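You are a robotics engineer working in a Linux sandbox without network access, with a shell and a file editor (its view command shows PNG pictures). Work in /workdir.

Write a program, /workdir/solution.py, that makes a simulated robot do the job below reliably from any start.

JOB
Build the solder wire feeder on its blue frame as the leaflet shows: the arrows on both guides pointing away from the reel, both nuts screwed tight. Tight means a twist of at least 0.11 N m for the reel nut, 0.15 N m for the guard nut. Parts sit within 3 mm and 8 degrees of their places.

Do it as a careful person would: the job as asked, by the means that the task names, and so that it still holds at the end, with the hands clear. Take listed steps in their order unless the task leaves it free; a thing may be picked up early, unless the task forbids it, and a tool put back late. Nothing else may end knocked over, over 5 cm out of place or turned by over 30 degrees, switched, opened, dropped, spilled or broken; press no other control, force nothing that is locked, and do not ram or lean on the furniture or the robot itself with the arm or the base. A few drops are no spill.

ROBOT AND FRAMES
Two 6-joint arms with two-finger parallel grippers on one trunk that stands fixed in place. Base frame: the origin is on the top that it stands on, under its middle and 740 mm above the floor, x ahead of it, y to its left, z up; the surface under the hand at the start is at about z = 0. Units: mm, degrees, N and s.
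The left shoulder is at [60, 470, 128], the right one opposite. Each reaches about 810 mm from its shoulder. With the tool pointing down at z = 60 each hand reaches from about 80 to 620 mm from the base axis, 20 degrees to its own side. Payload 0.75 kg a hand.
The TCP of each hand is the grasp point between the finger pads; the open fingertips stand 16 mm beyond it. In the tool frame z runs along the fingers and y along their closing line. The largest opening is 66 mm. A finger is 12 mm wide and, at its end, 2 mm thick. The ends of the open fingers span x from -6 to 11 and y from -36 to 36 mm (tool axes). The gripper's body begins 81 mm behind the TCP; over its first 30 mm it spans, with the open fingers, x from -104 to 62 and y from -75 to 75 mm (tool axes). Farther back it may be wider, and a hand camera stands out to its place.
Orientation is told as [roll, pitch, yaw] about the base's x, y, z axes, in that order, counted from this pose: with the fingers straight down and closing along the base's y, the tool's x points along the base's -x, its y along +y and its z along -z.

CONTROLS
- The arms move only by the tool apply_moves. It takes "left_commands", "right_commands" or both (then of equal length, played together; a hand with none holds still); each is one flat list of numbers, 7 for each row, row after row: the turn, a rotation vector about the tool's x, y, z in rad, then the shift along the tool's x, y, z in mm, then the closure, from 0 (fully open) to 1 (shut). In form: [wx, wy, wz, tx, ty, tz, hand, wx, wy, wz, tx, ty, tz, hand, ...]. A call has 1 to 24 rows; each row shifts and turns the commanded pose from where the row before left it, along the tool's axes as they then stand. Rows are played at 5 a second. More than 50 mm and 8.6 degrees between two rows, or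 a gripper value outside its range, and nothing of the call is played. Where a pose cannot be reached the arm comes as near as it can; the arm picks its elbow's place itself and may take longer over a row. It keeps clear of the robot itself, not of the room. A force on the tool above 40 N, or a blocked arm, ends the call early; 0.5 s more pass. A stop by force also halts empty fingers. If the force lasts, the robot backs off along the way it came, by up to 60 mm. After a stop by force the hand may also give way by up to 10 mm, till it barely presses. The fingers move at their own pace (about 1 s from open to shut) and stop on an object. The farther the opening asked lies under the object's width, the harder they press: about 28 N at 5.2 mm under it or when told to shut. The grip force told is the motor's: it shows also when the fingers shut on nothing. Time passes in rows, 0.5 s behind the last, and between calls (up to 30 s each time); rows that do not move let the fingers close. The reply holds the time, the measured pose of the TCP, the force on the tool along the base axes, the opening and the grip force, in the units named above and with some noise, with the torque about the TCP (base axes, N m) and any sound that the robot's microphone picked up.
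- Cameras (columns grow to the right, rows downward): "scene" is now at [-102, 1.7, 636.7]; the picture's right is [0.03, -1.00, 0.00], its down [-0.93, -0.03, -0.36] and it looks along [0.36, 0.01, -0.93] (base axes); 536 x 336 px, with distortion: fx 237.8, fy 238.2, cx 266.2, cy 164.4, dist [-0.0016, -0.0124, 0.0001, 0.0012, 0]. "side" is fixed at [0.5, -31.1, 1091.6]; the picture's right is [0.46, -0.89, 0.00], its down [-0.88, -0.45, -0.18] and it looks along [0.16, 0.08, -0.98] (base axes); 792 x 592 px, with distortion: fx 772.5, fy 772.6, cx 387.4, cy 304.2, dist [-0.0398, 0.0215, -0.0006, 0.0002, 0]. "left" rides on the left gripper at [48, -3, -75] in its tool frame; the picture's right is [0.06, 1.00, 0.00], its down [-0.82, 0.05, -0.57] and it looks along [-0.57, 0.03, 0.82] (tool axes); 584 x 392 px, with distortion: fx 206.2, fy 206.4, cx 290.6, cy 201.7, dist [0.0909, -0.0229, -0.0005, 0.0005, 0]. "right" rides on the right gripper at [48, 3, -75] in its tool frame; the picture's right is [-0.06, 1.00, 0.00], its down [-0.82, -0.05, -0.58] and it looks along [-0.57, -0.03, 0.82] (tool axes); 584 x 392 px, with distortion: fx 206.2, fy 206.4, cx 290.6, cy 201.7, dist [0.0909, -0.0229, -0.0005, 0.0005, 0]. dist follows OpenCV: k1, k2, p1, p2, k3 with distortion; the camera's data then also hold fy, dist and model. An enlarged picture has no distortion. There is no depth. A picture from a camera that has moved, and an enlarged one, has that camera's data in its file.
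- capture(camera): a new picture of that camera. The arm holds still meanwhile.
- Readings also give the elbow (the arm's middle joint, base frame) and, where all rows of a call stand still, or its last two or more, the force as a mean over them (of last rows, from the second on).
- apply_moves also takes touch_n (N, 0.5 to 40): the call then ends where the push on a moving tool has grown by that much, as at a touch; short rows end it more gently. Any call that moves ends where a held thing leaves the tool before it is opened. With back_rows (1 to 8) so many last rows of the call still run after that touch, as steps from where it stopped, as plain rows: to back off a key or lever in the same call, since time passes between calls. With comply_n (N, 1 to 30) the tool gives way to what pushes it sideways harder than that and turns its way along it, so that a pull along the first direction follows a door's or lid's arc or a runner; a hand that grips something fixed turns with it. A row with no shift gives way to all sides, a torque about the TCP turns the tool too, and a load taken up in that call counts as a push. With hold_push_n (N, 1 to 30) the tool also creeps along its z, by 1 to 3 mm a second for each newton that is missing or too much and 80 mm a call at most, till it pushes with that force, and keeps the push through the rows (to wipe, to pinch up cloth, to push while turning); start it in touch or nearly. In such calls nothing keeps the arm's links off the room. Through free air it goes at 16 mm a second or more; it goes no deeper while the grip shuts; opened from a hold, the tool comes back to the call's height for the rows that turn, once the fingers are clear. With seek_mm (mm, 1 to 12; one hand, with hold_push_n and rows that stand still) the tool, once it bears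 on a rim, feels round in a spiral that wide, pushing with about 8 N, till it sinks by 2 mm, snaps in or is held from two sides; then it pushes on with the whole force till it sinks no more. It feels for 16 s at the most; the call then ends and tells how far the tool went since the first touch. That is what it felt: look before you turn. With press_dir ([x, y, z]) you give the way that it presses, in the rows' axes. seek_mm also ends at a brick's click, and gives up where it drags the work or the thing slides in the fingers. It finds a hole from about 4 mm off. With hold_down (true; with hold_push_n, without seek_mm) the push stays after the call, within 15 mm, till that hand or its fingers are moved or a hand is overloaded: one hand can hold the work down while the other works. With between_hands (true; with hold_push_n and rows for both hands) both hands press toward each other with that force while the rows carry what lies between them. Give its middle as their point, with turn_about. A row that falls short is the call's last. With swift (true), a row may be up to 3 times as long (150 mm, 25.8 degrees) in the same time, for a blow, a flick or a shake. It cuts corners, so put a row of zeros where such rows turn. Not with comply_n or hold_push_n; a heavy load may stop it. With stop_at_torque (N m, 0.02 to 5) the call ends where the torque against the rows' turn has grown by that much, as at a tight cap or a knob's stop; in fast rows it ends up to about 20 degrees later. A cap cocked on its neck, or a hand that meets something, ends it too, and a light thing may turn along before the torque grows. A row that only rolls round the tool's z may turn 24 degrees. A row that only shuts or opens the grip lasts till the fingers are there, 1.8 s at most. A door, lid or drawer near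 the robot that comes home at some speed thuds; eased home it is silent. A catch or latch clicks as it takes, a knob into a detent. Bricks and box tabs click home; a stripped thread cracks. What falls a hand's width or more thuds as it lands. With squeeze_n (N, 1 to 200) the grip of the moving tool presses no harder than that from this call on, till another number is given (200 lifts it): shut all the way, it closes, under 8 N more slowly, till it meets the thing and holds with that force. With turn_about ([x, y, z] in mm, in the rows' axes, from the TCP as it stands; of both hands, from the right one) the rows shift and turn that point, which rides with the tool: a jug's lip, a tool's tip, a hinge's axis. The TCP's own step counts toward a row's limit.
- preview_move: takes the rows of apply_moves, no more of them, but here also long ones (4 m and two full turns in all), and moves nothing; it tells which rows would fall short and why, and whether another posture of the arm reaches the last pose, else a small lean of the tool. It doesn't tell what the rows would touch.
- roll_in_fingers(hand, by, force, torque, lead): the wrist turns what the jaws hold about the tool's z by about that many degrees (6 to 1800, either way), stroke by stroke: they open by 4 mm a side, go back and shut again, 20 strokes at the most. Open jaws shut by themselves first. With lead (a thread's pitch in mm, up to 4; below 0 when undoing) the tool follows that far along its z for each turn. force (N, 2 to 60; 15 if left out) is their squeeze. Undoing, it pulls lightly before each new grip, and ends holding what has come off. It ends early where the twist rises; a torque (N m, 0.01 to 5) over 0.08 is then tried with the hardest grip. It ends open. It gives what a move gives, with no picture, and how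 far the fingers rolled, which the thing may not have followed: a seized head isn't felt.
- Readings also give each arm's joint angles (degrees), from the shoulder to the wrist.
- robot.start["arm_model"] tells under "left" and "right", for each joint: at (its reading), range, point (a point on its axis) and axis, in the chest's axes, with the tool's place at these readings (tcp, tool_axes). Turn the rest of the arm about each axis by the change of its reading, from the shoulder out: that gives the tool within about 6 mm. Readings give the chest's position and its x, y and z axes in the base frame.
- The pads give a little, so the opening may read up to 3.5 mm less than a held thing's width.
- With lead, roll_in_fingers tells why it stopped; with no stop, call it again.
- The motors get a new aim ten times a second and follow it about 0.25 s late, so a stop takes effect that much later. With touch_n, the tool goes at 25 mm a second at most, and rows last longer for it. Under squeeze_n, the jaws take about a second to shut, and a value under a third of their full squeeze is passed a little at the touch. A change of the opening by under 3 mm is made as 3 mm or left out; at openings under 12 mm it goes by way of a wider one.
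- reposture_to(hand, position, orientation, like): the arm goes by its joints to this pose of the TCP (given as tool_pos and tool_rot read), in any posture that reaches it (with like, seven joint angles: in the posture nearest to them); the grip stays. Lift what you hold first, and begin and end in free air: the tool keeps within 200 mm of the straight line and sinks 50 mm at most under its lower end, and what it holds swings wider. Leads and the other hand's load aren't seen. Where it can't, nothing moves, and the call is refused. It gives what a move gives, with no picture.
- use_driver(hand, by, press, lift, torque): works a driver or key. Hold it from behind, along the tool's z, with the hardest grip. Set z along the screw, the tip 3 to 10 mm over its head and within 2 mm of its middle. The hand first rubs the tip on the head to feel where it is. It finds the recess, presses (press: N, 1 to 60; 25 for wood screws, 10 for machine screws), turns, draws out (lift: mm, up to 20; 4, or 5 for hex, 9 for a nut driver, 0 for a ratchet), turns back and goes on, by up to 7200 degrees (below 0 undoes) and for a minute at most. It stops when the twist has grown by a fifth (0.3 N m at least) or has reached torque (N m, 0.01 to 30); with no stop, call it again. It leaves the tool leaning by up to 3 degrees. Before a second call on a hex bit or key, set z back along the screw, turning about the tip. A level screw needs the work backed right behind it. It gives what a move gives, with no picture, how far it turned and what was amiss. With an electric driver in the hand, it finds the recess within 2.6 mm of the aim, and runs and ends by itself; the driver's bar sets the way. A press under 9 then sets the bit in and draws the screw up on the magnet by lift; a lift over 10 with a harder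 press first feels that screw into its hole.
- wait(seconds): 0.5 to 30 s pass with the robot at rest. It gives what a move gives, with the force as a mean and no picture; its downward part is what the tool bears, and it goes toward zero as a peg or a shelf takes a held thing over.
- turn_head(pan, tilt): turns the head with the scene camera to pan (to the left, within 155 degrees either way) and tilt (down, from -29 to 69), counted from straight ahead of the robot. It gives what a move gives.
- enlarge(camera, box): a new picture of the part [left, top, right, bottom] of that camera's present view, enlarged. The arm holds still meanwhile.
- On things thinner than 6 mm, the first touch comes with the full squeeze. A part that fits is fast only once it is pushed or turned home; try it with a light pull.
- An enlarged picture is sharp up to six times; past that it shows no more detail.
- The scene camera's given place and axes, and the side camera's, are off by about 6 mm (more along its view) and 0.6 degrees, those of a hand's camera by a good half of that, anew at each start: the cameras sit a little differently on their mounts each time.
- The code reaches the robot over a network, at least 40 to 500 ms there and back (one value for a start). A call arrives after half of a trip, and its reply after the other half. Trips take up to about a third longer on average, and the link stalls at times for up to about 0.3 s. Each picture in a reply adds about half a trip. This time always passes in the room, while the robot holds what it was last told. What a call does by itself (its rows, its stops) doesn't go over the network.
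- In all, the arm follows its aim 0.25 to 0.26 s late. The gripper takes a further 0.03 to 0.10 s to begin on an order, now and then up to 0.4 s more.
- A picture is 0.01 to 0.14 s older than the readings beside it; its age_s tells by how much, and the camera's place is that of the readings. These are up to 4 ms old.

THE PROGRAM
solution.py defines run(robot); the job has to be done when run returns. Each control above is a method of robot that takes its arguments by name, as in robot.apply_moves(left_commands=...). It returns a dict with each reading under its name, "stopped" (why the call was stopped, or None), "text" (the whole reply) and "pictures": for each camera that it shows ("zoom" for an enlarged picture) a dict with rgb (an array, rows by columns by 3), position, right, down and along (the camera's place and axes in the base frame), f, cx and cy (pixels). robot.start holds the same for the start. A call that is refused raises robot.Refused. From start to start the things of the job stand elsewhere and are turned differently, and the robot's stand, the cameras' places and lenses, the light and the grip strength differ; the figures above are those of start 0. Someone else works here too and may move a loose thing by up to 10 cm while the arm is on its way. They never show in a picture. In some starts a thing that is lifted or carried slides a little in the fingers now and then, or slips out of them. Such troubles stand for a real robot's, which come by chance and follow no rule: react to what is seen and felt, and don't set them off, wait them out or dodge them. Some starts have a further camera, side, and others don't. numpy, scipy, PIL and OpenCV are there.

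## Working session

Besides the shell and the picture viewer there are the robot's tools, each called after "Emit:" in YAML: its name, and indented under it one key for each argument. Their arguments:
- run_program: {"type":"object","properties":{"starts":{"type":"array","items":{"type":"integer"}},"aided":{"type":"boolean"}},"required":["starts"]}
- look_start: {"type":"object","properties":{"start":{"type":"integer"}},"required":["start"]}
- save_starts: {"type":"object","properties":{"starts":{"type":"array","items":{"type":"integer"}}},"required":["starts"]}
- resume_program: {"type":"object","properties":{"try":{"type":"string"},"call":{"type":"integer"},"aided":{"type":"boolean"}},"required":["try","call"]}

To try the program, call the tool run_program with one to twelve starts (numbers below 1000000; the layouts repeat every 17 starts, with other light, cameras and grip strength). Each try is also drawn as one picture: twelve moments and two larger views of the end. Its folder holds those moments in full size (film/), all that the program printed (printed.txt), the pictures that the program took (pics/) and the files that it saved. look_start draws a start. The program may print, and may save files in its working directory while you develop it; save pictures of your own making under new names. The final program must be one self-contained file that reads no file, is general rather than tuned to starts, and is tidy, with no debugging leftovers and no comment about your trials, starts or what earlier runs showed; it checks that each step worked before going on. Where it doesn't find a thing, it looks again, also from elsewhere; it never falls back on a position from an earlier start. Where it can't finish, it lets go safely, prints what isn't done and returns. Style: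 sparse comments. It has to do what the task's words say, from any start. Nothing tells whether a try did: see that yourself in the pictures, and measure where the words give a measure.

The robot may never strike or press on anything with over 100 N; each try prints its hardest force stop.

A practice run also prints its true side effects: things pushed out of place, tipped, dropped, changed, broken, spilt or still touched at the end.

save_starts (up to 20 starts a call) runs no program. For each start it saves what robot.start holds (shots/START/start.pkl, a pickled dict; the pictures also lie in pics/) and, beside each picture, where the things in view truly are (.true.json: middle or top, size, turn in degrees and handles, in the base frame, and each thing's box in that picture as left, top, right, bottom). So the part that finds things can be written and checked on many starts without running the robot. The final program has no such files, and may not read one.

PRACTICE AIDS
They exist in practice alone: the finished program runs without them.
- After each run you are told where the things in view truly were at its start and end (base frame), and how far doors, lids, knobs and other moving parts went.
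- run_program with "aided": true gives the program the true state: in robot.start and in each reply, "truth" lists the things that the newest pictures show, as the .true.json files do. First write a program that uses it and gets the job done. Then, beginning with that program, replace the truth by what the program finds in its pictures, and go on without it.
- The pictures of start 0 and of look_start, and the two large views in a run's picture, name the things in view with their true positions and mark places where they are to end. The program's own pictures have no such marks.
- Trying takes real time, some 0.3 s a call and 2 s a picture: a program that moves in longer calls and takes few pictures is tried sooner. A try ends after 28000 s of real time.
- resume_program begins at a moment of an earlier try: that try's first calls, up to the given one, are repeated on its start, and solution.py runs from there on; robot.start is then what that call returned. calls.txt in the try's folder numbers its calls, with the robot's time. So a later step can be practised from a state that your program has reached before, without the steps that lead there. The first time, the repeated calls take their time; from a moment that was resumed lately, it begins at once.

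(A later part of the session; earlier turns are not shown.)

```bash
cd /workdir && wc -l src/*.py && cat src/h_job.py
```

```text
   65 src/a_geom.py
   99 src/b_shape.py
  162 src/c_view.py
   92 src/d_models.py
   79 src/d_parts.py
  111 src/e_find.py
  225 src/f_arm.py
  231 src/g_room.py
  420 src/h_job.py
 1484 total


# ---------------------------------------------------------------- what the hands see

class Sight:
    """Fits things in the hands' pictures. frame is the frame's pose as last seen, tilt and all."""

    def __init__(self, room):
        self.room, self.frame = room, None

    def see_frame(self, arm, views, fresh=False, doubt=1.0):
        """Fits the frame; looks for it all over the first picture if it is not where it was."""
        view = views[0]
        hand = [view.fingers] + ([(arm.load.shape, view.tool @ arm.held, 0.8)] if arm.load else [])
        prior = self.room.frame if fresh else self.frame
        spread = np.array([6, 6, 2.5, 0.6, 0.6, 3] if fresh else [3, 3, 1, 0.3, 0.3, 2]) * doubt

        def fit(T):
            for reach in ((4 * doubt, 2), (2, 1, 0.5)):
                result = Fit(FRAME, views, T, spread, others=hand + self.room.mounted(T), reach=reach)
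                T = result.pose
            return result

        def best(fits):
            return max(fits, key=lambda f: f.score + f.weakest)

        found = fit(prior)
        if found.weakest < (0.48 if fresh else 0.38):
            found = best([found] + [fit(prior @ shift(*step)) for step in [*ring(0, 0, 0, 4.5, 6), *ring(0, 0, 0, 9, 8)]])
        if found.weakest < 0.33:
            finds = search(BASE, Tones(view, hidden_by(view, hand)), prior[:2, 3], 140, hand)
            found = best([found] + [fit(T) for _, T in finds[:6] if abs(yaw_of(inv(prior) @ T)) < 60])
        LOG(f"frame {found.score:.2f}/{found.weakest:.2f} moved {twist(inv(prior) @ found.pose).round(1)} sd {found.spread.round(2)}")  # dev
        SHOW("frame", views, [(FRAME, found.pose, hand + self.room.mounted(found.pose))], arm)  # dev
        if found.score < 0.33 or found.weakest < 0.25:
            raise Trouble("the frame is not in sight")
        self.frame, self.room.frame = found.pose, upright(found.pose, PLATE_Z)
        return found

    def see_load(self, arm, view):
        """Fits the held part, which may have slid or swung between the fingers."""
        kind, prior = arm.load, view.tool @ arm.held
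        pivot = view.tool @ shift(2, 0, TIP - 3)

        def fit(T, slack):
            spread = [1.5 * slack, 0.6, 1.5 * slack, 0.8, 1.5 * slack, 1.5 if kind.period else 0.01]
            return Fit(kind.shape, [view], T, spread, pivot, [view.fingers], (2, 1, 0.4))

        found = fit(prior, 1)
        if found.score < max(0.9 * arm.sureness, 0.5):
            slips = [pivot @ shift(x, 0, z) @ turn(y=swing) @ inv(pivot) @ prior
                     for x in (-5, 0, 5) for z in (-3, 1, 5, 9) for swing in (-30, -15, 0, 15, 30)]
            other = fit(best_of(fit(T, 3) for T in slips).pose, 2)
            found = other if other.score > found.score + 0.03 else found
        LOG(f"held {found.score:.2f} moved {twist(inv(pivot) @ found.pose @ inv(prior) @ pivot).round(1)} sd {found.spread.round(2)} gap {arm.gap}")  # dev
        SHOW("held", [view], [(kind.shape, found.pose, [view.fingers])], arm, kind)  # dev
        if found.score < 0.33:
            raise Trouble(f"the {kind.name} has turned in the fingers")
        arm.held, arm.sureness = inv(view.tool) @ found.pose, found.score

    def inspect(self, arm, frame=True, fresh=False):
        """Looks at the held part and at the frame under it."""
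        close = arm.zoom(apply(arm.tool @ arm.held, arm.load.shape.points), 14)
        self.see_load(arm, close)
        if frame:
            self.see_frame(arm, [arm.look(), close], fresh)

    def see_fingers(self, arm):
        """Finds where the camera sits on the gripper, from the outline of the open fingers."""
        outline, view = finger_outline(arm.gap), arm.look()
        fit = best_of(Fit(outline, [view], view.tool, [5, 5, 5, 0.4, 0.4, 0.4], reach=(4, 2, 0.8, 0.4), start=view.tool @ shift(*step))
                      for step in itertools.product((-5, 0, 5), (-4, 4), (-5, 0, 5)))
        LOG(f"fingers {fit.score:.2f} {twist(inv(view.tool) @ fit.pose).round(2)} sd {fit.spread.round(2)}")  # dev
        if fit.score > 0.6:
            arm.mount = inv(fit.pose) @ view.pose
        return fit.score > 0.6

    def spot(self, arm, kind, expected):
        """Finds a loose part in the hand's picture, and notes where its neighbours stand."""
        view = arm.look()
        tones = Tones(view, hidden_by(view, [view.fingers]))
        finds = search(kind, tones, expected[:2, 3], 130, [view.fingers])
        LOG("spot", [(round(q, 2), (T[:3, 3] - expected[:3, 3]).round()) for q, T in finds[:1]])  # dev
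        if not finds or finds[0][0] < 0.75:
            SHOW("nospot", [view], [], arm)  # dev
            raise Trouble(f"the {kind.name} is not where it was")
        SHOW("spot", [view], [(kind.shape, finds[0][1], [view.fingers])], arm, kind)  # dev
        return kind.alike(upright(finds[0][1], finds[0][1][2, 3]), expected)

    def refine(self, arm, kind, part, doubt, others=()):
        view = arm.zoom(apply(part, kind.shape.points), 8 + 2 * doubt)
        starts = [part] + [part @ shift(*step) for step in ring(0, 0, 0, doubt, 6)]
        starts += [part @ turn(z=yaw) for yaw in (-20, 20) if kind.period == 60]
        fit = best_of(Fit(kind.shape, [view], part, kind.spread(doubt, 0.6 * doubt, 0.3, 5 * doubt), others=[view.fingers, *others],
                          reach=(2.5, 1.2, 0.5), start=T) for T in starts)
        LOG(f"refine {fit.score:.2f} moved {twist(inv(part) @ fit.pose).round(1)} z {fit.pose[2, 3]:.1f} sd {fit.spread.round(2)} arrow {kind.arrow(view, fit.pose):.2f}")  # dev
        SHOW("refine", [view], [(kind.shape, fit.pose, [view.fingers, *others])], arm, kind)  # dev
        if fit.score < 0.35 or kind.arrow(view, fit.pose) < 0:
            raise Trouble(f"the {kind.name} is not where it was")
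        return fit.pose

    def check(self, arm, kind):
        """The pose of a part that has been let go at its seat, relative to that seat."""
        close = arm.zoom(apply(self.frame @ kind.seat, kind.shape.points), 14)
        self.room.seated.append(kind)
        try:
            self.see_frame(arm, [arm.look(), close])
        finally:
            self.room.seated.remove(kind)
        seat = self.frame @ kind.seat
        others = [close.fingers, *self.room.mounted(self.frame)]
        fits = [Fit(kind.shape, [close], seat @ shift(z=z), kind.spread(0.5, 2, 2, 3), others=others, reach=(2, 1, 0.5))
                for z in np.arange(0, kind.entry + 2, 3)]
        fit = max(fits, key=lambda f: f.score + 0.05 * (f is fits[0]))
        miss = inv(seat) @ fit.pose
        LOG(f"check {kind.name} {fit.score:.2f} {twist(miss).round(1)} sd {fit.spread.round(2)} arrow {kind.arrow(close, fit.pose):.2f}")  # dev
        SHOW("check", [close], [(kind.shape, fit.pose, others)], arm, kind)  # dev
        if fit.score < 0.35 or kind.arrow(close, fit.pose) < 0:
            raise Trouble(f"the {kind.name} is not on its seat")
        return miss


# ---------------------------------------------------------------- the job

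class Job:
    def __init__(self, robot):
        self.robot = robot
        self.arms = [Arm(robot, "left"), Arm(robot, "right")]
        self.room = Room(robot, self.arms)
        self.planner = Planner(self.room)
        self.sight = Sight(self.room)

    def travel(self, arm, goal):
        q = arm.joints_for(goal)
        if q is None:
            raise Trouble(f"the {arm.hand} arm can't reach")
        if not arm.follow(self.planner.route(arm, q)):
            raise Trouble(f"the {arm.hand} arm was stopped: {arm.stopped}")

    def park(self, but=None):
        for arm in self.arms:
            home = shift(arm.shoulder[0] + 170, arm.shoulder[1], 310) @ DOWN
            if arm is not but and norm(arm.miss(home)[:3]) > 40:
                self.travel(arm, home)

    def calibrate(self, arm):
        """Finds the joints' offsets and the camera's mount from several views of the frame."""
        self.park(but=arm)
        sure = self.sight.see_fingers(arm)
        mount, first = arm.mount, self.room.frame
        known = any(other.calibrated for other in self.arms)
        doubts = np.r_[[2.0] * 6, [0.25 if sure else 4] * 3, [0.25] * 3, [2, 2, 0.3, 0.5] if known else [10, 10, 0.3, 2]]
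        seen, x = [], np.zeros(16)

        def frame(x):
            return first @ untwist([*x[12:15], 0, 0, x[15]])

        def misfit(x):
            poses = [inv(frame(x)) @ arm.chain.forward(q + x[:6]) @ untwist(x[6:12]) @ mount @ T for q, T in seen]
            return np.concatenate([twist(T) / [0.4, 0.4, 0.6, 0.2, 0.2, 0.15] for T in poses] + [x / doubts])

        for distance, roll, aside in ((190, 0, (0, 0)), (130, 0, (30, 45)), (130, -45, (-45, 30)), (130, -110, (-20, -45)),
                                      (130, 0, (45, -35)), (125, 90, (0, 0))):
            self.travel(arm, self.planner.vantage(arm, self.room.frame[:3, 3], distance, roll, aside))
            arm.play([arm.aim])
            view = arm.look()
            try:
                fit = self.sight.see_frame(arm, [view], True, 1.3 if seen else 3)
            except Trouble:
                continue
            seen.append((view.joints, inv(view.pose) @ fit.pose))
            x = least_squares(misfit, x, loss="soft_l1").x
            arm.offsets, arm.mount = x[:6], untwist(x[6:12]) @ mount
            self.room.frame = upright(frame(x), PLATE_Z)
        LOG("calibrated", arm.hand, len(seen), x.round(2), "rms", misfit(x)[:-16].reshape(-1, 6).std(0).round(1))  # dev
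        if len(seen) < 3:
            raise Trouble(f"the {arm.hand} hand does not see the frame")
        if not known:
            self.room.correct_head(shift(*(self.room.frame - first)[:2, 3]))
        arm.calibrated = True

    def allowed(self, arm, tool):
        """Whether the robot itself lets the hand go there, and a little farther."""
        self.park(but=arm)
        out = tool[:2, 3] - arm.shoulder[:2]
        above = arm.joints_for(arm.raised(tool))
        down = arm.joints_for(shift(*-4 * out / norm(out), -3) @ tool, above + arm.offsets)
        return down is not None and arm.allows(self.planner.route(arm, above) + [down])

    def choose(self, kind):
        verdicts = {}
        for carry in self.planner.carries(kind):
            for T in (carry.pick @ carry.grasp.tool, carry.put @ carry.grasp.tool):
                key = (carry.arm.hand, T.round(1).tobytes())
                if key not in verdicts:
                    verdicts[key] = self.allowed(carry.arm, T)
                if not verdicts[key]:
                    break
            else:
                LOG(f"plan {carry.arm.hand} g{[g is carry.grasp for g in kind.all_grasps].index(True)} cost {carry.cost:.1f} q6 {[round(carry.arm.joints_for(T @ carry.grasp.tool)[5]) for T in (carry.pick, carry.put)]}", '' if carry.final else f"to {carry.put[:2, 3].round()}")  # dev
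                self.park(but=carry.arm)
                return carry
            if len(verdicts) > 60:
                break
        raise Trouble(f"no hand gets at the {kind.name}")

    def opening(self, kind, grasp, tool):
        """An opening that leaves as much room inside the fingers as outside them."""
        room = clearance(tool, grasp.width + 6, self.room.obstacles(kind))
        return min(grasp.width + 6 + np.clip(room - 3, 0, 10), OPEN)

    def grasp(self, arm, kind, grasp, part, across=1.5):
        """Brings the open fingers round a part and shuts them."""
        tool = part @ grasp.tool
        arm.settle(shift(z=4) @ tool, 2, 2.5)
        for _ in range(4):
            arm.move(tool, free=False)
            miss = arm.miss(tool)
            LOG(f"  down {miss.round(1)} F {arm.force} z {arm.tool[2, 3]:.1f}")  # dev
            if norm(miss[:2]) < across and abs(miss[2]) < 1.5:
                break
        if arm.force[2] > 12:
            arm.move(shift(z=1.5) @ arm.tool, free=False)
        held = inv(arm.tool) @ part
        arm.grip(0)
        LOG(f"gripped gap {arm.gap} of {grasp.width}, {arm.force}")  # dev
        if not -4 < arm.gap - grasp.width < 2:
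            raise Trouble(f"the fingers missed the {kind.name}")
        arm.load, arm.grasp, arm.sureness = kind, grasp, 0.0
        arm.held = shift(y=-apply(held, grasp.tool[:3, 3])[1]) @ held

    def pick(self, kind, carry):
        """Takes a part off the bench; False if it has been moved, so that another plan is needed."""
        arm, grasp = carry.arm, carry.grasp
        arm.closure = 0.0
        self.travel(arm, arm.raised(carry.pick @ grasp.tool))
        part = self.sight.spot(arm, kind, carry.pick)
        self.room.loose[kind] = upright(part, 0)
        obstacles = self.room.obstacles(kind)
        before, now = (self.planner.cost(arm, upright(T, 0) @ grasp.tool, grasp.width, obstacles) for T in (carry.pick, part))
        if norm(part[:2, 3] - carry.pick[:2, 3]) > 35 or now > before + 6:
            return False
        over = kind.height - grasp.tool[2, 3] + TIP
        arm.settle(arm.raised(shift(z=over + 35) @ part @ grasp.tool, 0), 4, 6)
        part = self.sight.refine(arm, kind, part, 4)
        arm.closure = 1 - self.opening(kind, grasp, part @ grasp.tool) / OPEN
        arm.settle(shift(z=over + 7) @ part @ grasp.tool, 1.5, 3)
        part = self.sight.refine(arm, kind, part, 1.5)
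        self.grasp(arm, kind, grasp, part, 1.0 if kind.torque else 1.5)
        arm.settle(shift(z=20) @ arm.tool, 5, 5)
        self.sight.inspect(arm, frame=False)
        return True

    def release(self, arm):
        kind, grasp, arm.load = arm.load, arm.grasp, None
        arm.grip(self.opening(kind, grasp, arm.tool))
        arm.move(arm.raised(shift(z=kind.height - grasp.tool[2, 3] + TIP + 14) @ arm.tool, 0), 15, free=False)

    def put_down(self, arm, place):
        kind = arm.load
        self.travel(arm, arm.raised(place @ inv(arm.held)))
        arm.settle(shift(z=30) @ place @ inv(arm.held), 5, 6)
        self.sight.inspect(arm, frame=False)
        arm.settle(shift(z=8) @ place @ inv(arm.held), 3, 3)
        arm.move(shift(z=-9) @ place @ inv(arm.held), 3, free=False, touch_n=8)
        LOG("put down", twist(inv(place) @ arm.tool @ arm.held).round(1), arm.force)  # dev
        self.room.loose[kind] = upright(arm.tool @ arm.held, 0)
        self.release(arm)

    def seat(self, arm, seat):
        """Brings the held part over its pins and down on them."""
        kind, sight = arm.load, self.sight

        def goal(height):
            return sight.frame @ shift(z=height) @ seat @ inv(arm.held)

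        def miss():
            return twist(inv(sight.frame @ seat) @ arm.tool @ arm.held)

        sight.frame = self.room.frame
        self.travel(arm, arm.raised(goal(kind.entry + 22)))
        arm.settle(arm.raised(goal(kind.entry + 22), 0), 4, 5)
        sight.inspect(arm, fresh=True)
        for _ in range(6):
            arm.settle(goal(kind.entry + 8), 2, 2.5)
            sight.inspect(arm)
            arm.settle(goal(kind.entry + 3), 0.7, 2.5, 7)
            arm.move(goal(kind.entry - 8), 2.5, free=False, touch_n=10)
            LOG(f"in {miss().round(1)} F {arm.force}")  # dev
            sight.inspect(arm, frame=False)
            if miss()[2] < kind.entry - 2.5 and norm(miss()[:2]) < 2.5:
                for touch in (12, 18, 24):
                    start = miss()[2]
                    arm.move(goal(-6), 5, free=False, touch_n=touch)
                    LOG(f"down {miss().round(1)} F {arm.force}")  # dev
                    if miss()[2] < 1 or (kind.torque and start - miss()[2] < 1):
                        break
                sight.inspect(arm)
                LOG("seat", miss().round(1))  # dev
                if miss()[2] < (kind.entry - 2.5 if kind.torque else 4) and norm(miss()[:2]) < 2.5:
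                    return
            arm.move(goal(kind.entry + 5), 10, free=False)
        raise Trouble(f"the {kind.name} does not go on")

    def sweep(self, arm, kind):
        """The clear range of the wrist's roll round the present one, growing as a nut is tightened."""
        obstacles = self.room.obstacles(kind)
        ends = []
        for way in (-10, 10):
            rolls = np.arange(arm.rolled, 16 * way, way)
            joints = [np.r_[arm.q[:5], -arm.side * roll] for roll in rolls]
            clear = [clearance(arm.chain.forward(q + arm.offsets), arm.gap + 12, obstacles) > 2 for q in joints[1:]]
            count = (clear + [False]).index(False)
            while count and not arm.allows(joints[1:count + 1]):
                count = max(count - 2, 0)
            ends.append(arm.rolled + count * way)
        LOG("sweep", np.round(ends), round(arm.rolled))  # dev
        return ends

    def tighten(self, arm, kind, end, friction):
        """Turns on in small steps while the wrist's torque is read; gives the highest twist that was held."""
        wanted, peak, strained = kind.torque + 0.075, 0.0, 0.0
        twist_now = 0.0
        while arm.rolled < end - 3 and strained < 30:
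            step = min(np.clip(80 * (wanted - twist_now), 3, 15), end - arm.rolled)
            arm.roll(step, 3)
            readings = [arm.torque]
            while len(readings) < 4 and np.mean(readings) - friction > 0.7 * wanted:
                arm.roll(0)
                readings.append(arm.torque)
            twist_now = np.mean(readings) - friction
            peak = max(peak, twist_now)
            strained += step * (peak > 0.7 * wanted)
            LOG(f"  tighten {arm.rolled:.0f} {np.round(readings, 2)} gap {arm.gap}")  # dev
            if twist_now >= wanted or arm.gap < arm.grasp.width - 2.5:
                break
        LOG(f"tight {peak:.3f} friction {friction:.3f} strained {strained:.0f}")  # dev
        return peak

    def screw(self, arm, kind):
        """Runs a nut down its stud in strokes of the wrist, and tightens it."""
        grasp = arm.grasp
        start, end = self.sweep(arm, kind)
        free, snug, turned, tries = [], False, 0.0, 0
        while turned < 5000 and tries < 4:
            first = arm.rolled
            if snug:
                tries += 1
                tight = self.tighten(arm, kind, end, np.clip(np.median(free or [0.06]), 0.04, 0.1)) > kind.torque + 0.035
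            else:
                snug, tight = not arm.roll(end - first, stop_at_torque=0.1), False
                free += [arm.torque] * (not snug)
                LOG(f"stroke {first:.0f} {arm.rolled:.0f} Tz {arm.torque} F {arm.force} gap {arm.gap}")  # dev
            turned += max(arm.rolled - first, 30)
            nut = arm.tool @ arm.held
            arm.load = None
            arm.grip(grasp.width + 12)
            if tight:
                arm.load = kind
                return
            arm.roll(start - arm.rolled)
            nut = self.sight.refine(arm, kind, kind.alike(nut, arm.tool @ DOWN), 1.5)
            LOG("nut", twist(inv(self.sight.frame @ kind.seat) @ nut).round(1))  # dev
            self.regrip(arm, kind, grasp, nut)
        raise Trouble(f"the {kind.name} does not get tight")

    def regrip(self, arm, kind, grasp, nut):
        tool = nut @ grasp.tool
        for _ in range(4):
            miss = arm.miss(tool)
            if norm(miss[:2]) < 1.2 and abs(miss[2]) < 2:
                break
            arm.move(tool, free=False)
        arm.grip(0)
        LOG(f"regripped {_} {arm.miss(tool).round(1)} gap {arm.gap}")  # dev
        if not -4 < arm.gap - grasp.width < 2:
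            raise Trouble(f"the fingers missed the {kind.name}")
        arm.load, arm.held = kind, inv(arm.tool) @ nut

    def fit_part(self, kind):
        for _ in range(8):
            carry = self.choose(kind)
            if not self.pick(kind, carry):
                continue
            if not carry.final:
                self.put_down(carry.arm, carry.put)
                continue
            self.seat(carry.arm, inv(self.room.frame) @ carry.put)
            if kind.torque:
                self.screw(carry.arm, kind)
            self.release(carry.arm)
            miss = self.sight.check(carry.arm, kind)
            if miss[2, 3] > 3:
                raise Trouble(f"the {kind.name} is not down on its seat")
            del self.room.loose[kind]
            self.room.seated.append(kind)
            return
        raise Trouble(f"the {kind.name} could not be taken")

    def build(self):
        for arm in self.arms:
            position = [float(x) for x in arm.read[:3, 3] + [-20, 30 * arm.side, 25]]
            arm.note(self.robot.reposture_to(hand=arm.hand, position=position, orientation=[0, 0, 0]))
            arm.aim = shift(*position) @ DOWN
        self.park()
        self.room.survey()
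        for arm in sorted(self.arms, key=lambda arm: norm(arm.shoulder - self.room.frame[:3, 3])):
            self.calibrate(arm)
        for kind in PARTS:
            LOG("=====", kind.name)  # dev
            self.fit_part(kind)
        self.park()


def run(robot):
    robot = TAP(robot)  # dev
    try:
        Job(robot).build()
    except Trouble as trouble:
        print("Not done:", trouble)
```

```bash
cd /workdir && cat src/f_arm.py src/g_room.py
```

```text
# ---------------------------------------------------------------- arms

JOINTS = [0, 1, 3, 4, 5, 6]
OPEN = 66.0
TRAVEL_Z = 150.0
FRICTION = np.array([0.22, 0.55, 0.45, 0.08, 0.05, 0.2])


class Trouble(Exception):
    """A step did not work."""


class Chain:
    """An arm's six moving joints."""

    def __init__(self, start, hand):
        model = start["arm_model"][hand]
        chest = pose(start["chest position"], Rotation.from_matrix(np.transpose(start["chest axes"])).as_matrix())
        self.rest = np.array(model["at"])[JOINTS]
        self.limits = np.array(model["range"])[JOINTS]
        self.points = apply(chest, model["point"])[JOINTS]
        self.axes = np.array(model["axis"])[JOINTS] @ chest[:3, :3].T
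        self.axes /= norm(self.axes)[:, None]
        self.tool = chest @ pose(model["tcp"], Rotation.from_matrix(np.transpose(model["tool_axes"])).as_matrix())
        self.stretch = norm(self.points[2] - self.points[1]) + norm(self.points[4] - self.points[2])
        self.hand_length = norm(self.tool[:3, 3] - self.points[4])

    def walk(self, q):
        """The tool's pose, and each joint's point and axis."""
        T, points, axes = np.eye(4), [], []
        turns = Rotation.from_rotvec(self.axes * np.radians(q - self.rest)[:, None]).as_matrix()
        for point, axis, R in zip(self.points, self.axes, turns):
            points.append(apply(T, point))
            axes.append(T[:3, :3] @ axis)
            T = T @ pose(point - R @ point, R)
        return T @ self.tool, np.array(points), np.array(axes)

    def forward(self, q):
        return self.walk(q)[0]

    def inverse(self, goal, q):
        q = np.array(q, float)
        for _ in range(40):
            T, points, axes = self.walk(q)
            miss = np.r_[goal[:3, 3] - T[:3, 3], 3 * twist(goal @ inv(T))[3:]]
            if np.abs(miss).max() < 1e-3:
                break
            J = np.vstack([np.radians(np.cross(axes, T[:3, 3] - points)).T, 3 * axes.T])
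            step = np.linalg.solve(J.T @ J + 1e-3 * np.eye(6), J.T @ miss)
            q += step * min(1, 25 / np.abs(step).max())
        return q


class Arm:
    """One arm. Poses are true ones: the joints' offsets and the camera's mount are allowed for."""

    def __init__(self, robot, hand):
        self.robot, self.hand = robot, hand
        self.side = 1 if hand == "left" else -1
        self.chain = Chain(robot.start, hand)
        self.shoulder = self.chain.points[1]
        self.offsets = np.zeros(6)
        self.bias = np.array([0, -0.6, -0.6, 0, 0, 0])
        self.closure = 0.0
        self.calibrated = False
        self.load = self.grasp = self.held = None
        self.sureness = 0.0
        self.note(robot.start)
        self.aim = self.read
        self.lens = View(robot.start["pictures"][hand])
        self.given_mount = self.mount = inv(self.read) @ self.lens.pose

    def note(self, reply):
        self.read = pose(reply[self.hand + "_tool_pos"]) @ turn(*reply[self.hand + "_tool_rot"]) @ DOWN
        self.q = self.chain.inverse(self.read, np.array(reply[self.hand + "_joint angles"])[JOINTS])
        self.gap = reply[self.hand + "_finger_gap"]
        self.force = np.array(reply[self.hand + "_contact_force"], float)
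        self.torque = reply[self.hand + "_torque"][2]
        self.stopped = reply["stopped"]

    @property
    def tool(self):
        return self.chain.forward(self.q + self.offsets)

    @property
    def rolled(self):
        return -self.side * self.q[5]

    def joints_for(self, goal, near=None):
        """Motor angles that put the tool at goal, or None if it is out of reach."""
        if near is None:
            dx, dy = goal[:2, 3] - self.shoulder[:2]
            swing = -self.side * np.degrees(np.arctan2(dy, dx))
            near = [swing, 15, 70, 0, 90, wrap(swing + self.side * yaw_of(goal @ DOWN))]
        q = self.chain.inverse(goal, near) - self.offsets
        within = np.all((q > self.chain.limits[:, 0] + 4) & (q < self.chain.limits[:, 1] - 4))
        return q if within and norm(self.chain.forward(q + self.offsets)[:3, 3] - goal[:3, 3]) < 0.1 else None

    def raised(self, T, z=TRAVEL_Z):
        """The pose lifted to travelling height, and drawn in if the arm would be stretched there."""
        T = shift(z=max(z - T[2, 3], 0)) @ T
        wrist = apply(T, [0, 0, -self.chain.hand_length]) - self.shoulder
        over = norm(wrist[:2]) - np.sqrt((self.chain.stretch - 18) ** 2 - wrist[2] ** 2)
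        return shift(*-wrist[:2] / norm(wrist[:2]) * max(over, 0)) @ T

    def path(self, q0, q1, step=45.0):
        """Motor angles along a path that is straight in height, distance and bearing from the shoulder."""
        ends = [self.chain.forward(q + self.offsets) for q in (q0, q1)]
        a, b = (complex(*(T[:2, 3] - self.shoulder[:2])) for T in ends)
        swing = np.angle(b / a)
        length = norm(np.array([abs(b) - abs(a), swing * max(abs(a), abs(b)), ends[1][2, 3] - ends[0][2, 3]]))
        change = q1 - q0
        angle = np.hypot(change[5] - change[0], norm(twist(ends[1] @ inv(ends[0]) @ turn(z=-yaw_of(ends[1] @ inv(ends[0]))))[3:]))
        out = []
        count = int(max(length / step, angle / 7.5)) + 1
        for t in np.arange(1, count + 1) / count:
            q = q0 + t * change + self.offsets
            T = self.chain.forward(q)
            at = (abs(a) + t * (abs(b) - abs(a))) * np.exp(1j * (np.angle(a) + t * swing))
            T[:3, 3] = [self.shoulder[0] + at.real, self.shoulder[1] + at.imag, ends[0][2, 3] * (1 - t) + ends[1][2, 3] * t]
            out.append(self.chain.inverse(T, q) - self.offsets)
        return out

    def send(self, rows, **options):
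        """Plays rows of turn and shift; False if the call was stopped."""
        for k in range(0, len(rows), 24):
            commands = [float(x) for d in rows[k:k + 24] for x in (*np.radians(d[3:]), *d[:3], self.closure)]
            self.note(self.robot.apply_moves(**{self.hand + "_commands": commands}, **options))
            for d in rows[k:k + 24]:
                self.aim = self.aim @ untwist(d)
            if self.stopped:
                LOG('STOP', self.stopped[:110])  # dev
                self.aim = self.read
            if self.load and (self.gap < self.grasp.width - 6 or "left the tool" in (self.stopped or "")):
                kind, self.load = self.load, None
                LOG('LOST', self.tool[:3, 3].round(), self.gap)  # dev
                raise Trouble(f"the {kind.name} slipped out of the fingers")
            if self.stopped:
                return False
        return True

    def play(self, aims, **options):
        poses = [self.aim]
        for aim in aims:
            last = poses[-1]
            d = twist(inv(last) @ aim)
            count = int(max(norm(d[:3]) / 49.5, norm(d[3:]) / 8.5)) + 1
            poses += [last @ untwist(d * k / count) for k in range(1, count + 1)]
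        return self.send([twist(inv(a) @ b) for a, b in zip(poses, poses[1:])], **options)

    def roll(self, angle, step=23.5, **options):
        """Turns the wrist about the tool's z; clockwise, seen from above, for angles over 0."""
        count = int(abs(angle) / step) + 1
        return self.send([np.array([0, 0, 0, 0, 0, angle / count])] * count, **options)

    def follow(self, path, free=True, **options):
        """Runs along motor angles, each aimed past its goal by the joint's sag and friction."""
        aims, start, last = [], self.q, self.q
        command = self.chain.inverse(self.aim, self.q)
        for q in path:
            moving = np.abs(q - last) > 0.04
            command = np.where(moving, q + self.bias + FRICTION * np.sign(q - last), command)
            aims.append(self.chain.forward(command))
            last = np.where(moving, q, last)
        done = self.play(aims, **options)
        if done and free:
            self.bias += 0.7 * np.where(last != start, last - self.q, 0).clip(-1.5, 1.5)
        return done

    def move(self, goal, step=45.0, free=True, **options):
        q = self.joints_for(goal, self.q + self.offsets)
        if q is None:
            raise Trouble(f"the {self.hand} arm can't reach")
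        return self.follow(self.path(self.q, q, step), free, **options)

    def miss(self, goal):
        return twist(inv(goal) @ self.tool)

    def settle(self, goal, across=1.0, up=2.0, tries=5):
        """Moves through free air until the tool is that near to goal."""
        for _ in range(tries):
            if not self.move(goal):
                raise Trouble(f"the {self.hand} arm was stopped: {self.stopped}")
            miss = self.miss(goal)
            LOG(f"  settle {_ + 1} {miss.round(1)} F {self.force} z {self.tool[2, 3]:.1f}")  # dev
            if norm(miss[:2]) < across and abs(miss[2]) < up:
                break
        if norm(miss[:3]) > 8:
            raise Trouble(f"the {self.hand} arm does not get to its place")

    def allows(self, path):
        """Whether the robot would go along these motor angles without falling short."""
        aims = [self.aim] + [self.chain.forward(q) for q in path[::-1][::len(path) // 23 + 1][::-1]]
        steps = [twist(inv(a) @ b) for a, b in zip(aims, aims[1:])]
        rows = [float(x) for d in steps for x in (*np.radians(d[3:]), *d[:3], self.closure)]
        reply = self.robot.preview_move(**{self.hand + "_commands": rows})
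        if f"{self.hand} hand would fall short" in reply: LOG("preview", reply["text"][:400])  # dev
        return f"{self.hand} hand would fall short" not in reply

    def grip(self, gap, **options):
        self.closure = float(np.clip(1 - gap / OPEN, 0, 1))
        self.play([self.aim], **options)

    def sighted(self, picture):
        view = View(picture)
        view.joints = self.chain.inverse(view.pose @ inv(self.given_mount), self.q)
        view.tool = self.chain.forward(view.joints + self.offsets)
        view.pose = view.tool @ self.mount
        view.fingers = (fingers(round(self.gap)), view.tool, 1.5)
        return view

    def look(self):
        return self.sighted(self.robot.capture(camera=self.hand)["pictures"][self.hand])

    def zoom(self, points, margin=8.0):
        """An enlarged picture of some points in the room."""
        self.lens.pose = self.tool @ self.mount
        uv = self.lens.pixels(points)
        room = margin * self.lens.f[0] / norm(np.mean(points, axis=0) - self.lens.pose[:3, 3])
        half = self.lens.size / 2 * np.clip(((np.ptp(uv, axis=0) + 2 * room) / self.lens.size).max(), 0.2, 0.98)
        middle = np.clip((uv.min(0) + uv.max(0)) / 2, half, self.lens.size - 1 - half)
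        box = [int(x) for x in (*(middle - half), *(middle + half))]
        return self.sighted(self.robot.enlarge(camera=self.hand, box=box)["pictures"]["zoom"])


# ---------------------------------------------------------------- what stands where

class Room:
    def __init__(self, robot, arms):
        self.robot, self.arms = robot, arms
        self.frame = self.leaflet = None
        self.loose = {}
        self.seated = []
        self.head_error = np.eye(4)

    def panorama(self):
        """The head camera's view, put together from nine enlarged pictures."""
        whole = self.robot.capture(camera="scene")["pictures"]["scene"]
        height, width = whole["rgb"].shape[:2]
        wide = {key: whole[key] for key in ("position", "right", "down", "along")}
        wide.update({key: 3 * whole[key] for key in ("f", "cx", "cy")}, rgb=np.zeros((3 * height, 3 * width, 3), np.uint8))
        for j, i in itertools.product(range(3), repeat=2):
            box = [i * width // 3, j * height // 3, (i + 1) * width // 3, (j + 1) * height // 3]
            tile = self.robot.enlarge(camera="scene", box=box)["pictures"]["zoom"]
            k = wide["f"] / tile["f"]
            warp = np.array([[k, 0, wide["cx"] - k * tile["cx"]], [0, k, wide["cy"] - k * tile["cy"]]])
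            cv2.warpAffine(np.asarray(tile["rgb"], np.uint8), warp, (3 * width, 3 * height), wide["rgb"],
                           cv2.INTER_LINEAR, cv2.BORDER_TRANSPARENT)
        view = View(wide)
        view.pose = self.head_error @ view.pose
        return view

    def on_bench(self, p):
        reach = min(norm(p - arm.shoulder[:2]) for arm in self.arms)
        if self.leaflet is not None:
            x, y, _ = apply(inv(self.leaflet), [*p, 0])
            if x > 10 and abs(y) < 215 + 0.3 * x:
                return False
        return 100 < reach < 680 and p[0] > -120 and abs(p[1]) < 680 and norm(p) > 55

    def survey(self):
        """Finds the frame and the loose parts with the head camera."""
        self.robot.turn_head(pan=0, tilt=69)
        view = self.panorama()
        merit, leaflet = find_leaflet(view)
        if merit > 0.08:
            self.leaflet = leaflet
        tones = Tones(view)
        wanted = [BASE] * (self.frame is None) + [kind for kind in PARTS if kind not in self.seated]
        finds = [(quality, kind, T) for kind in wanted
                 for quality, T in search(kind, tones, np.array([250.0, 0]), 720, allowed=self.on_bench)]
        self.loose = {}
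        for quality, kind, T in sorted(finds, key=lambda f: -f[0]):
            if kind is BASE:
                if self.frame is None and quality > 0.6:
                    self.frame = upright(T, PLATE_Z)
                    LOG(f"survey {kind.name} {quality:.2f} {T[:3, 3].round()} {yaw_of(T):.0f}")  # dev
            elif quality > 0.72 and kind not in self.loose and all(norm(P[:2, 3] - T[:2, 3]) > 20 for _, P in self.parts()):
                self.loose[kind] = upright(T, 0)
                LOG(f"survey {kind.name} {quality:.2f} {T[:3, 3].round()} {yaw_of(T):.0f}")  # dev
        SHOW("survey", [view], [(kind.shape, T, []) for kind, T in self.loose.items()])  # dev

    def correct_head(self, step):
        """Allows for the head camera's error, once a hand has shown it."""
        self.head_error = step @ self.head_error
        self.loose = {kind: step @ T for kind, T in self.loose.items()}
        if self.leaflet is not None:
            self.leaflet = step @ self.leaflet

    def parts(self, without=None):
        placed = [*self.loose.items(), *((kind, self.frame @ kind.seat) for kind in self.seated)]
        return [(kind, T) for kind, T in placed if kind is not without]

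    def mounted(self, frame, without=None):
        """The seated parts, as things that hide others."""
        return [(kind.shape, frame @ kind.seat, 0.8) for kind in self.seated if kind is not without]

    def solids(self, without=None):
        """The low things and the tall ones, as shapes with their poses."""
        low = [(kind.shape, T) for kind, T in self.parts(without)] + [(FRAME, self.frame)] * (self.frame is not None)
        return low, [(MAST, np.eye(4))] + [(LEAFLET, self.leaflet)] * (self.leaflet is not None)

    def obstacles(self, without=None):
        return [np.vstack([apply(T, shape.skin) for shape, T in group] + [np.zeros((0, 3))]) for group in self.solids(without)]

    def free_space(self, without):
        """A function that tells how far points on the bench lie from whatever stands there."""
        corner, cell = np.array([-100.0, -700.0]), 2.0
        free = np.zeros((700, 300), np.uint8)
        free[60:-60, 30:-30] = 1
        low, _ = self.solids(without)
        outlines = [apply(T, shape.points) for shape, T in low] + [ring(0, 0, 0, 55)]
        outlines += [ring(*arm.shoulder, 110) for arm in self.arms]
        if self.leaflet is not None:
            outlines.append(apply(self.leaflet, rect(-15, 300, -230, 230, 0)))
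        for X in outlines:
            cv2.fillConvexPoly(free, cv2.convexHull(((X[:, :2] - corner) / cell).astype(np.int32)), 0)
        distance = cv2.distanceTransform(free, cv2.DIST_L2, 5) * cell

        def room(X):
            col, row = np.clip((X[..., :2] - corner) / cell, 0, [299, 699]).astype(int).T
            return distance[row, col]

        return room


def clearance(tool, gap, obstacles):
    """The room round the gripper in mm; the tall things are less surely known and count as nearer."""
    room = np.inf
    for points, doubt in zip(obstacles, (0, 10)):
        X = apply(inv(tool), points[norm(points - apply(tool, [0, 0, -90])) < 200])
        room = min(room, fingers(round(gap)).distance(X) - doubt, WRIST.distance(X) - doubt - 3)
    lowest = apply(tool, WRIST.points)[:, 2].min()
    return min(room, lowest - 3)


# ---------------------------------------------------------------- planning

Carry = collections.namedtuple("Carry", "cost arm grasp pick put final")


class Planner:
    def __init__(self, room):
        self.room = room

    def route(self, arm, q):
        """A clear way at travelling height to the motor angles q."""
        obstacles = self.room.obstacles(arm.load)
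        start = arm.joints_for(arm.raised(arm.tool), arm.q + arm.offsets)
        start = arm.q if start is None else start
        rise = arm.path(arm.q, start) if arm.tool[2, 3] < TRAVEL_Z - 8 else []
        ways = [[q]]
        for radius, z, roll in itertools.product((330, 260), (TRAVEL_Z + 20, 260), (start[5], q[5])):
            swing = np.radians(-arm.side * (start[0] + q[0]) / 2)
            via = arm.joints_for(shift(*arm.shoulder[:2] + radius * np.array([np.cos(swing), np.sin(swing)]), z) @ DOWN)
            ways += [[np.r_[via[:5], roll], q]] if via is not None else []
        best = (-np.inf, None)
        for way in ways:
            path = [p for a, b in zip([start] + way, way) for p in arm.path(a, b)]
            rooms = [clearance(arm.chain.forward(p + arm.offsets), arm.gap, obstacles) for p in [start] + path]
            best = max(best, (min(rooms), path), key=lambda b: b[0])
            if min(rooms) >= min(15, rooms[0], rooms[-1]):
                break
        return rise + best[1]

    def vantage(self, arm, point, distance, roll, aside=(0, 0)):
        """A clear pose of the hand from which its camera sees the point, the wrist rolled as near to roll as may be."""
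        obstacles = self.room.obstacles(arm.load)
        options = []
        for yaw in range(0, 360, 20):
            wanted = shift(*point) @ shift(*aside) @ turn(z=yaw) @ DOWN @ shift(-0.2 * distance, 0, -distance)
            tool = arm.raised(wanted)
            q = arm.joints_for(tool)
            if q is not None:
                cramped = max(20 - clearance(tool, arm.gap, obstacles), 0)
                options.append((abs(q[5] - roll) + 2 * norm(tool[:3, 3] - wanted[:3, 3]) + 10 * cramped, yaw, tool))
        if not options:
            raise Trouble(f"the {arm.hand} arm can't reach")
        return min(options)[2]

    @staticmethod
    def cost(arm, tool, width, obstacles, rise=45.0):
        """How awkward it is to come down to a pose of the gripper from that far above; infinite if it can't be had."""
        above = shift(z=rise) @ tool
        wrist = apply(above, [0, 0, -arm.chain.hand_length]) - arm.shoulder
        slack = arm.chain.stretch - norm(wrist)
        out = tool[:2, 3] - arm.shoulder[:2]
        radial = np.r_[out / norm(out), 0]
        nearest = 135 + 42 * min(abs(tool[:3, 1] @ radial) / 0.8, 1) + 57 * tool[:3, 2] @ radial - 0.3 * (tool[2, 3] - 18)
        q = arm.joints_for(tool) if slack > 10 and norm(out) > nearest - 12 else None
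        if q is None or abs(q[5]) > 162 or arm.joints_for(arm.raised(tool), q + arm.offsets) is None:
            return np.inf
        room = min(clearance(T, width + 6, obstacles) for T in (tool, shift(z=20) @ tool, above, arm.raised(above)))
        return (60 / (max(room, 0) + 1.5) + 10 * max(-room, 0) + (q[5] / 110) ** 2
                + max(70 - slack, 0) ** 2 / 400 + max(nearest + 20 - norm(out), 0) / 2)

    def holds(self, kind, part, takers, obstacles, rise=45.0, extra=lambda tool: 0.0):
        """For each arm and grasp, the few best turns of a part at that pose, as (cost, pose)."""
        found = []
        for arm, grasp in takers:
            poses = [part @ t for t in kind.turns]
            rated = [(self.cost(arm, T @ grasp.tool, grasp.width, obstacles, rise) + extra(T @ grasp.tool), T) for T in poses]
            found.append(sorted((r for r in rated if r[0] < np.inf), key=lambda r: r[0])[:8])
        return found

    def blindness(self, tool):
        """Grows as the camera stands off the frame's middle, where it sees less of it."""
        x, y, _ = apply(inv(self.room.frame) @ tool, [60, 0, 0])
        return np.hypot(0.6 * x, y) / 30

    def carries(self, kind):
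        """Ways to take a part to its seat, or to a place from which that is easier; the best first."""
        obstacles = self.room.obstacles(kind)
        fitters = list(itertools.product(self.room.arms, kind.grasps))
        puts = self.holds(kind, self.room.frame @ kind.seat, fitters, obstacles, kind.entry + 12, self.blindness)
        picks = self.holds(kind, self.room.loose[kind], fitters, obstacles)
        direct = [Carry(a + b + grasp.cost + abs(yaw_of(inv(pick) @ put)) / 200, arm, grasp, pick, put, True)
                  for (arm, grasp), here, there in zip(fitters, picks, puts) for (a, pick), (b, put) in itertools.product(here, there)]
        direct.sort(key=lambda carry: carry.cost)
        yield from (carry for carry in direct if carry.cost < 25)

        movers = list(itertools.product(self.room.arms, kind.all_grasps))
        picks = self.holds(kind, self.room.loose[kind], movers, obstacles)
        movers = sorted(((here[0][0] + mover[1].cost, mover, here) for mover, here in zip(movers, picks) if here), key=lambda m: m[0])
        fitters = [(there[0][0] + fitter[1].cost, fitter) for fitter, there in zip(fitters, puts) if there]
        options = [carry for carry in direct if carry.cost >= 25]
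        for arm in self.room.arms:
            mine = [m for m in movers if m[1][0] is arm][:4]
            for T, places in self.places(kind, [m[1] for m in mine], obstacles, {fitter[0] for _, fitter in fitters}) if mine and fitters else []:
                again = self.holds(kind, T, [fitter for _, fitter in fitters], obstacles)
                rest = min((c + here[0][0] for (c, _), here in zip(fitters, again) if here), default=np.inf)
                options += [Carry(a + grasp.cost + there[0][0] + rest + 4, arm, grasp, pick, there[0][1], False)
                            for (_, (_, grasp), here), there in zip(mine, places) if there and rest < np.inf for a, pick in here[:3]]
        yield from sorted(options, key=lambda carry: carry.cost)

    def places(self, kind, movers, obstacles, takers):
        """Free poses of a part on the bench, within reach of its mover and of a taker, each with the mover's holds."""
        mover = movers[0][0]
        room = self.room.free_space(kind)
        spots = np.array(list(itertools.product(range(0, 440, 10), range(-400, 401, 10))), float)
        reach = [norm(spots - arm.shoulder[:2]) for arm in (mover, *takers)]
        far = np.maximum(reach[0], np.min(reach[1:], axis=0))
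        merit = (np.minimum(room(spots) - kind.size, 50) - 0.5 * np.maximum(far - 530, 0)
                 - np.maximum(260 - np.min(reach, axis=0), 0) - 0.02 * norm(spots - mover.tool[:2, 3]))
        merit[(far > 610) | (room(spots) < 15)] = -np.inf
        for _ in range(6):
            if merit.max() == -np.inf:
                return
            spot = spots[merit.argmax()]
            merit[norm(spots - spot) < 35] = -np.inf
            for yaw in range(0, 360, 30) if kind.period > 60 else [0]:
                T = shift(*spot) @ turn(z=yaw) @ shift(*-kind.middle)
                if room(apply(T, kind.shape.skin)).min() > 12:
                    yield T, self.holds(kind, T, movers, obstacles, 35)
```

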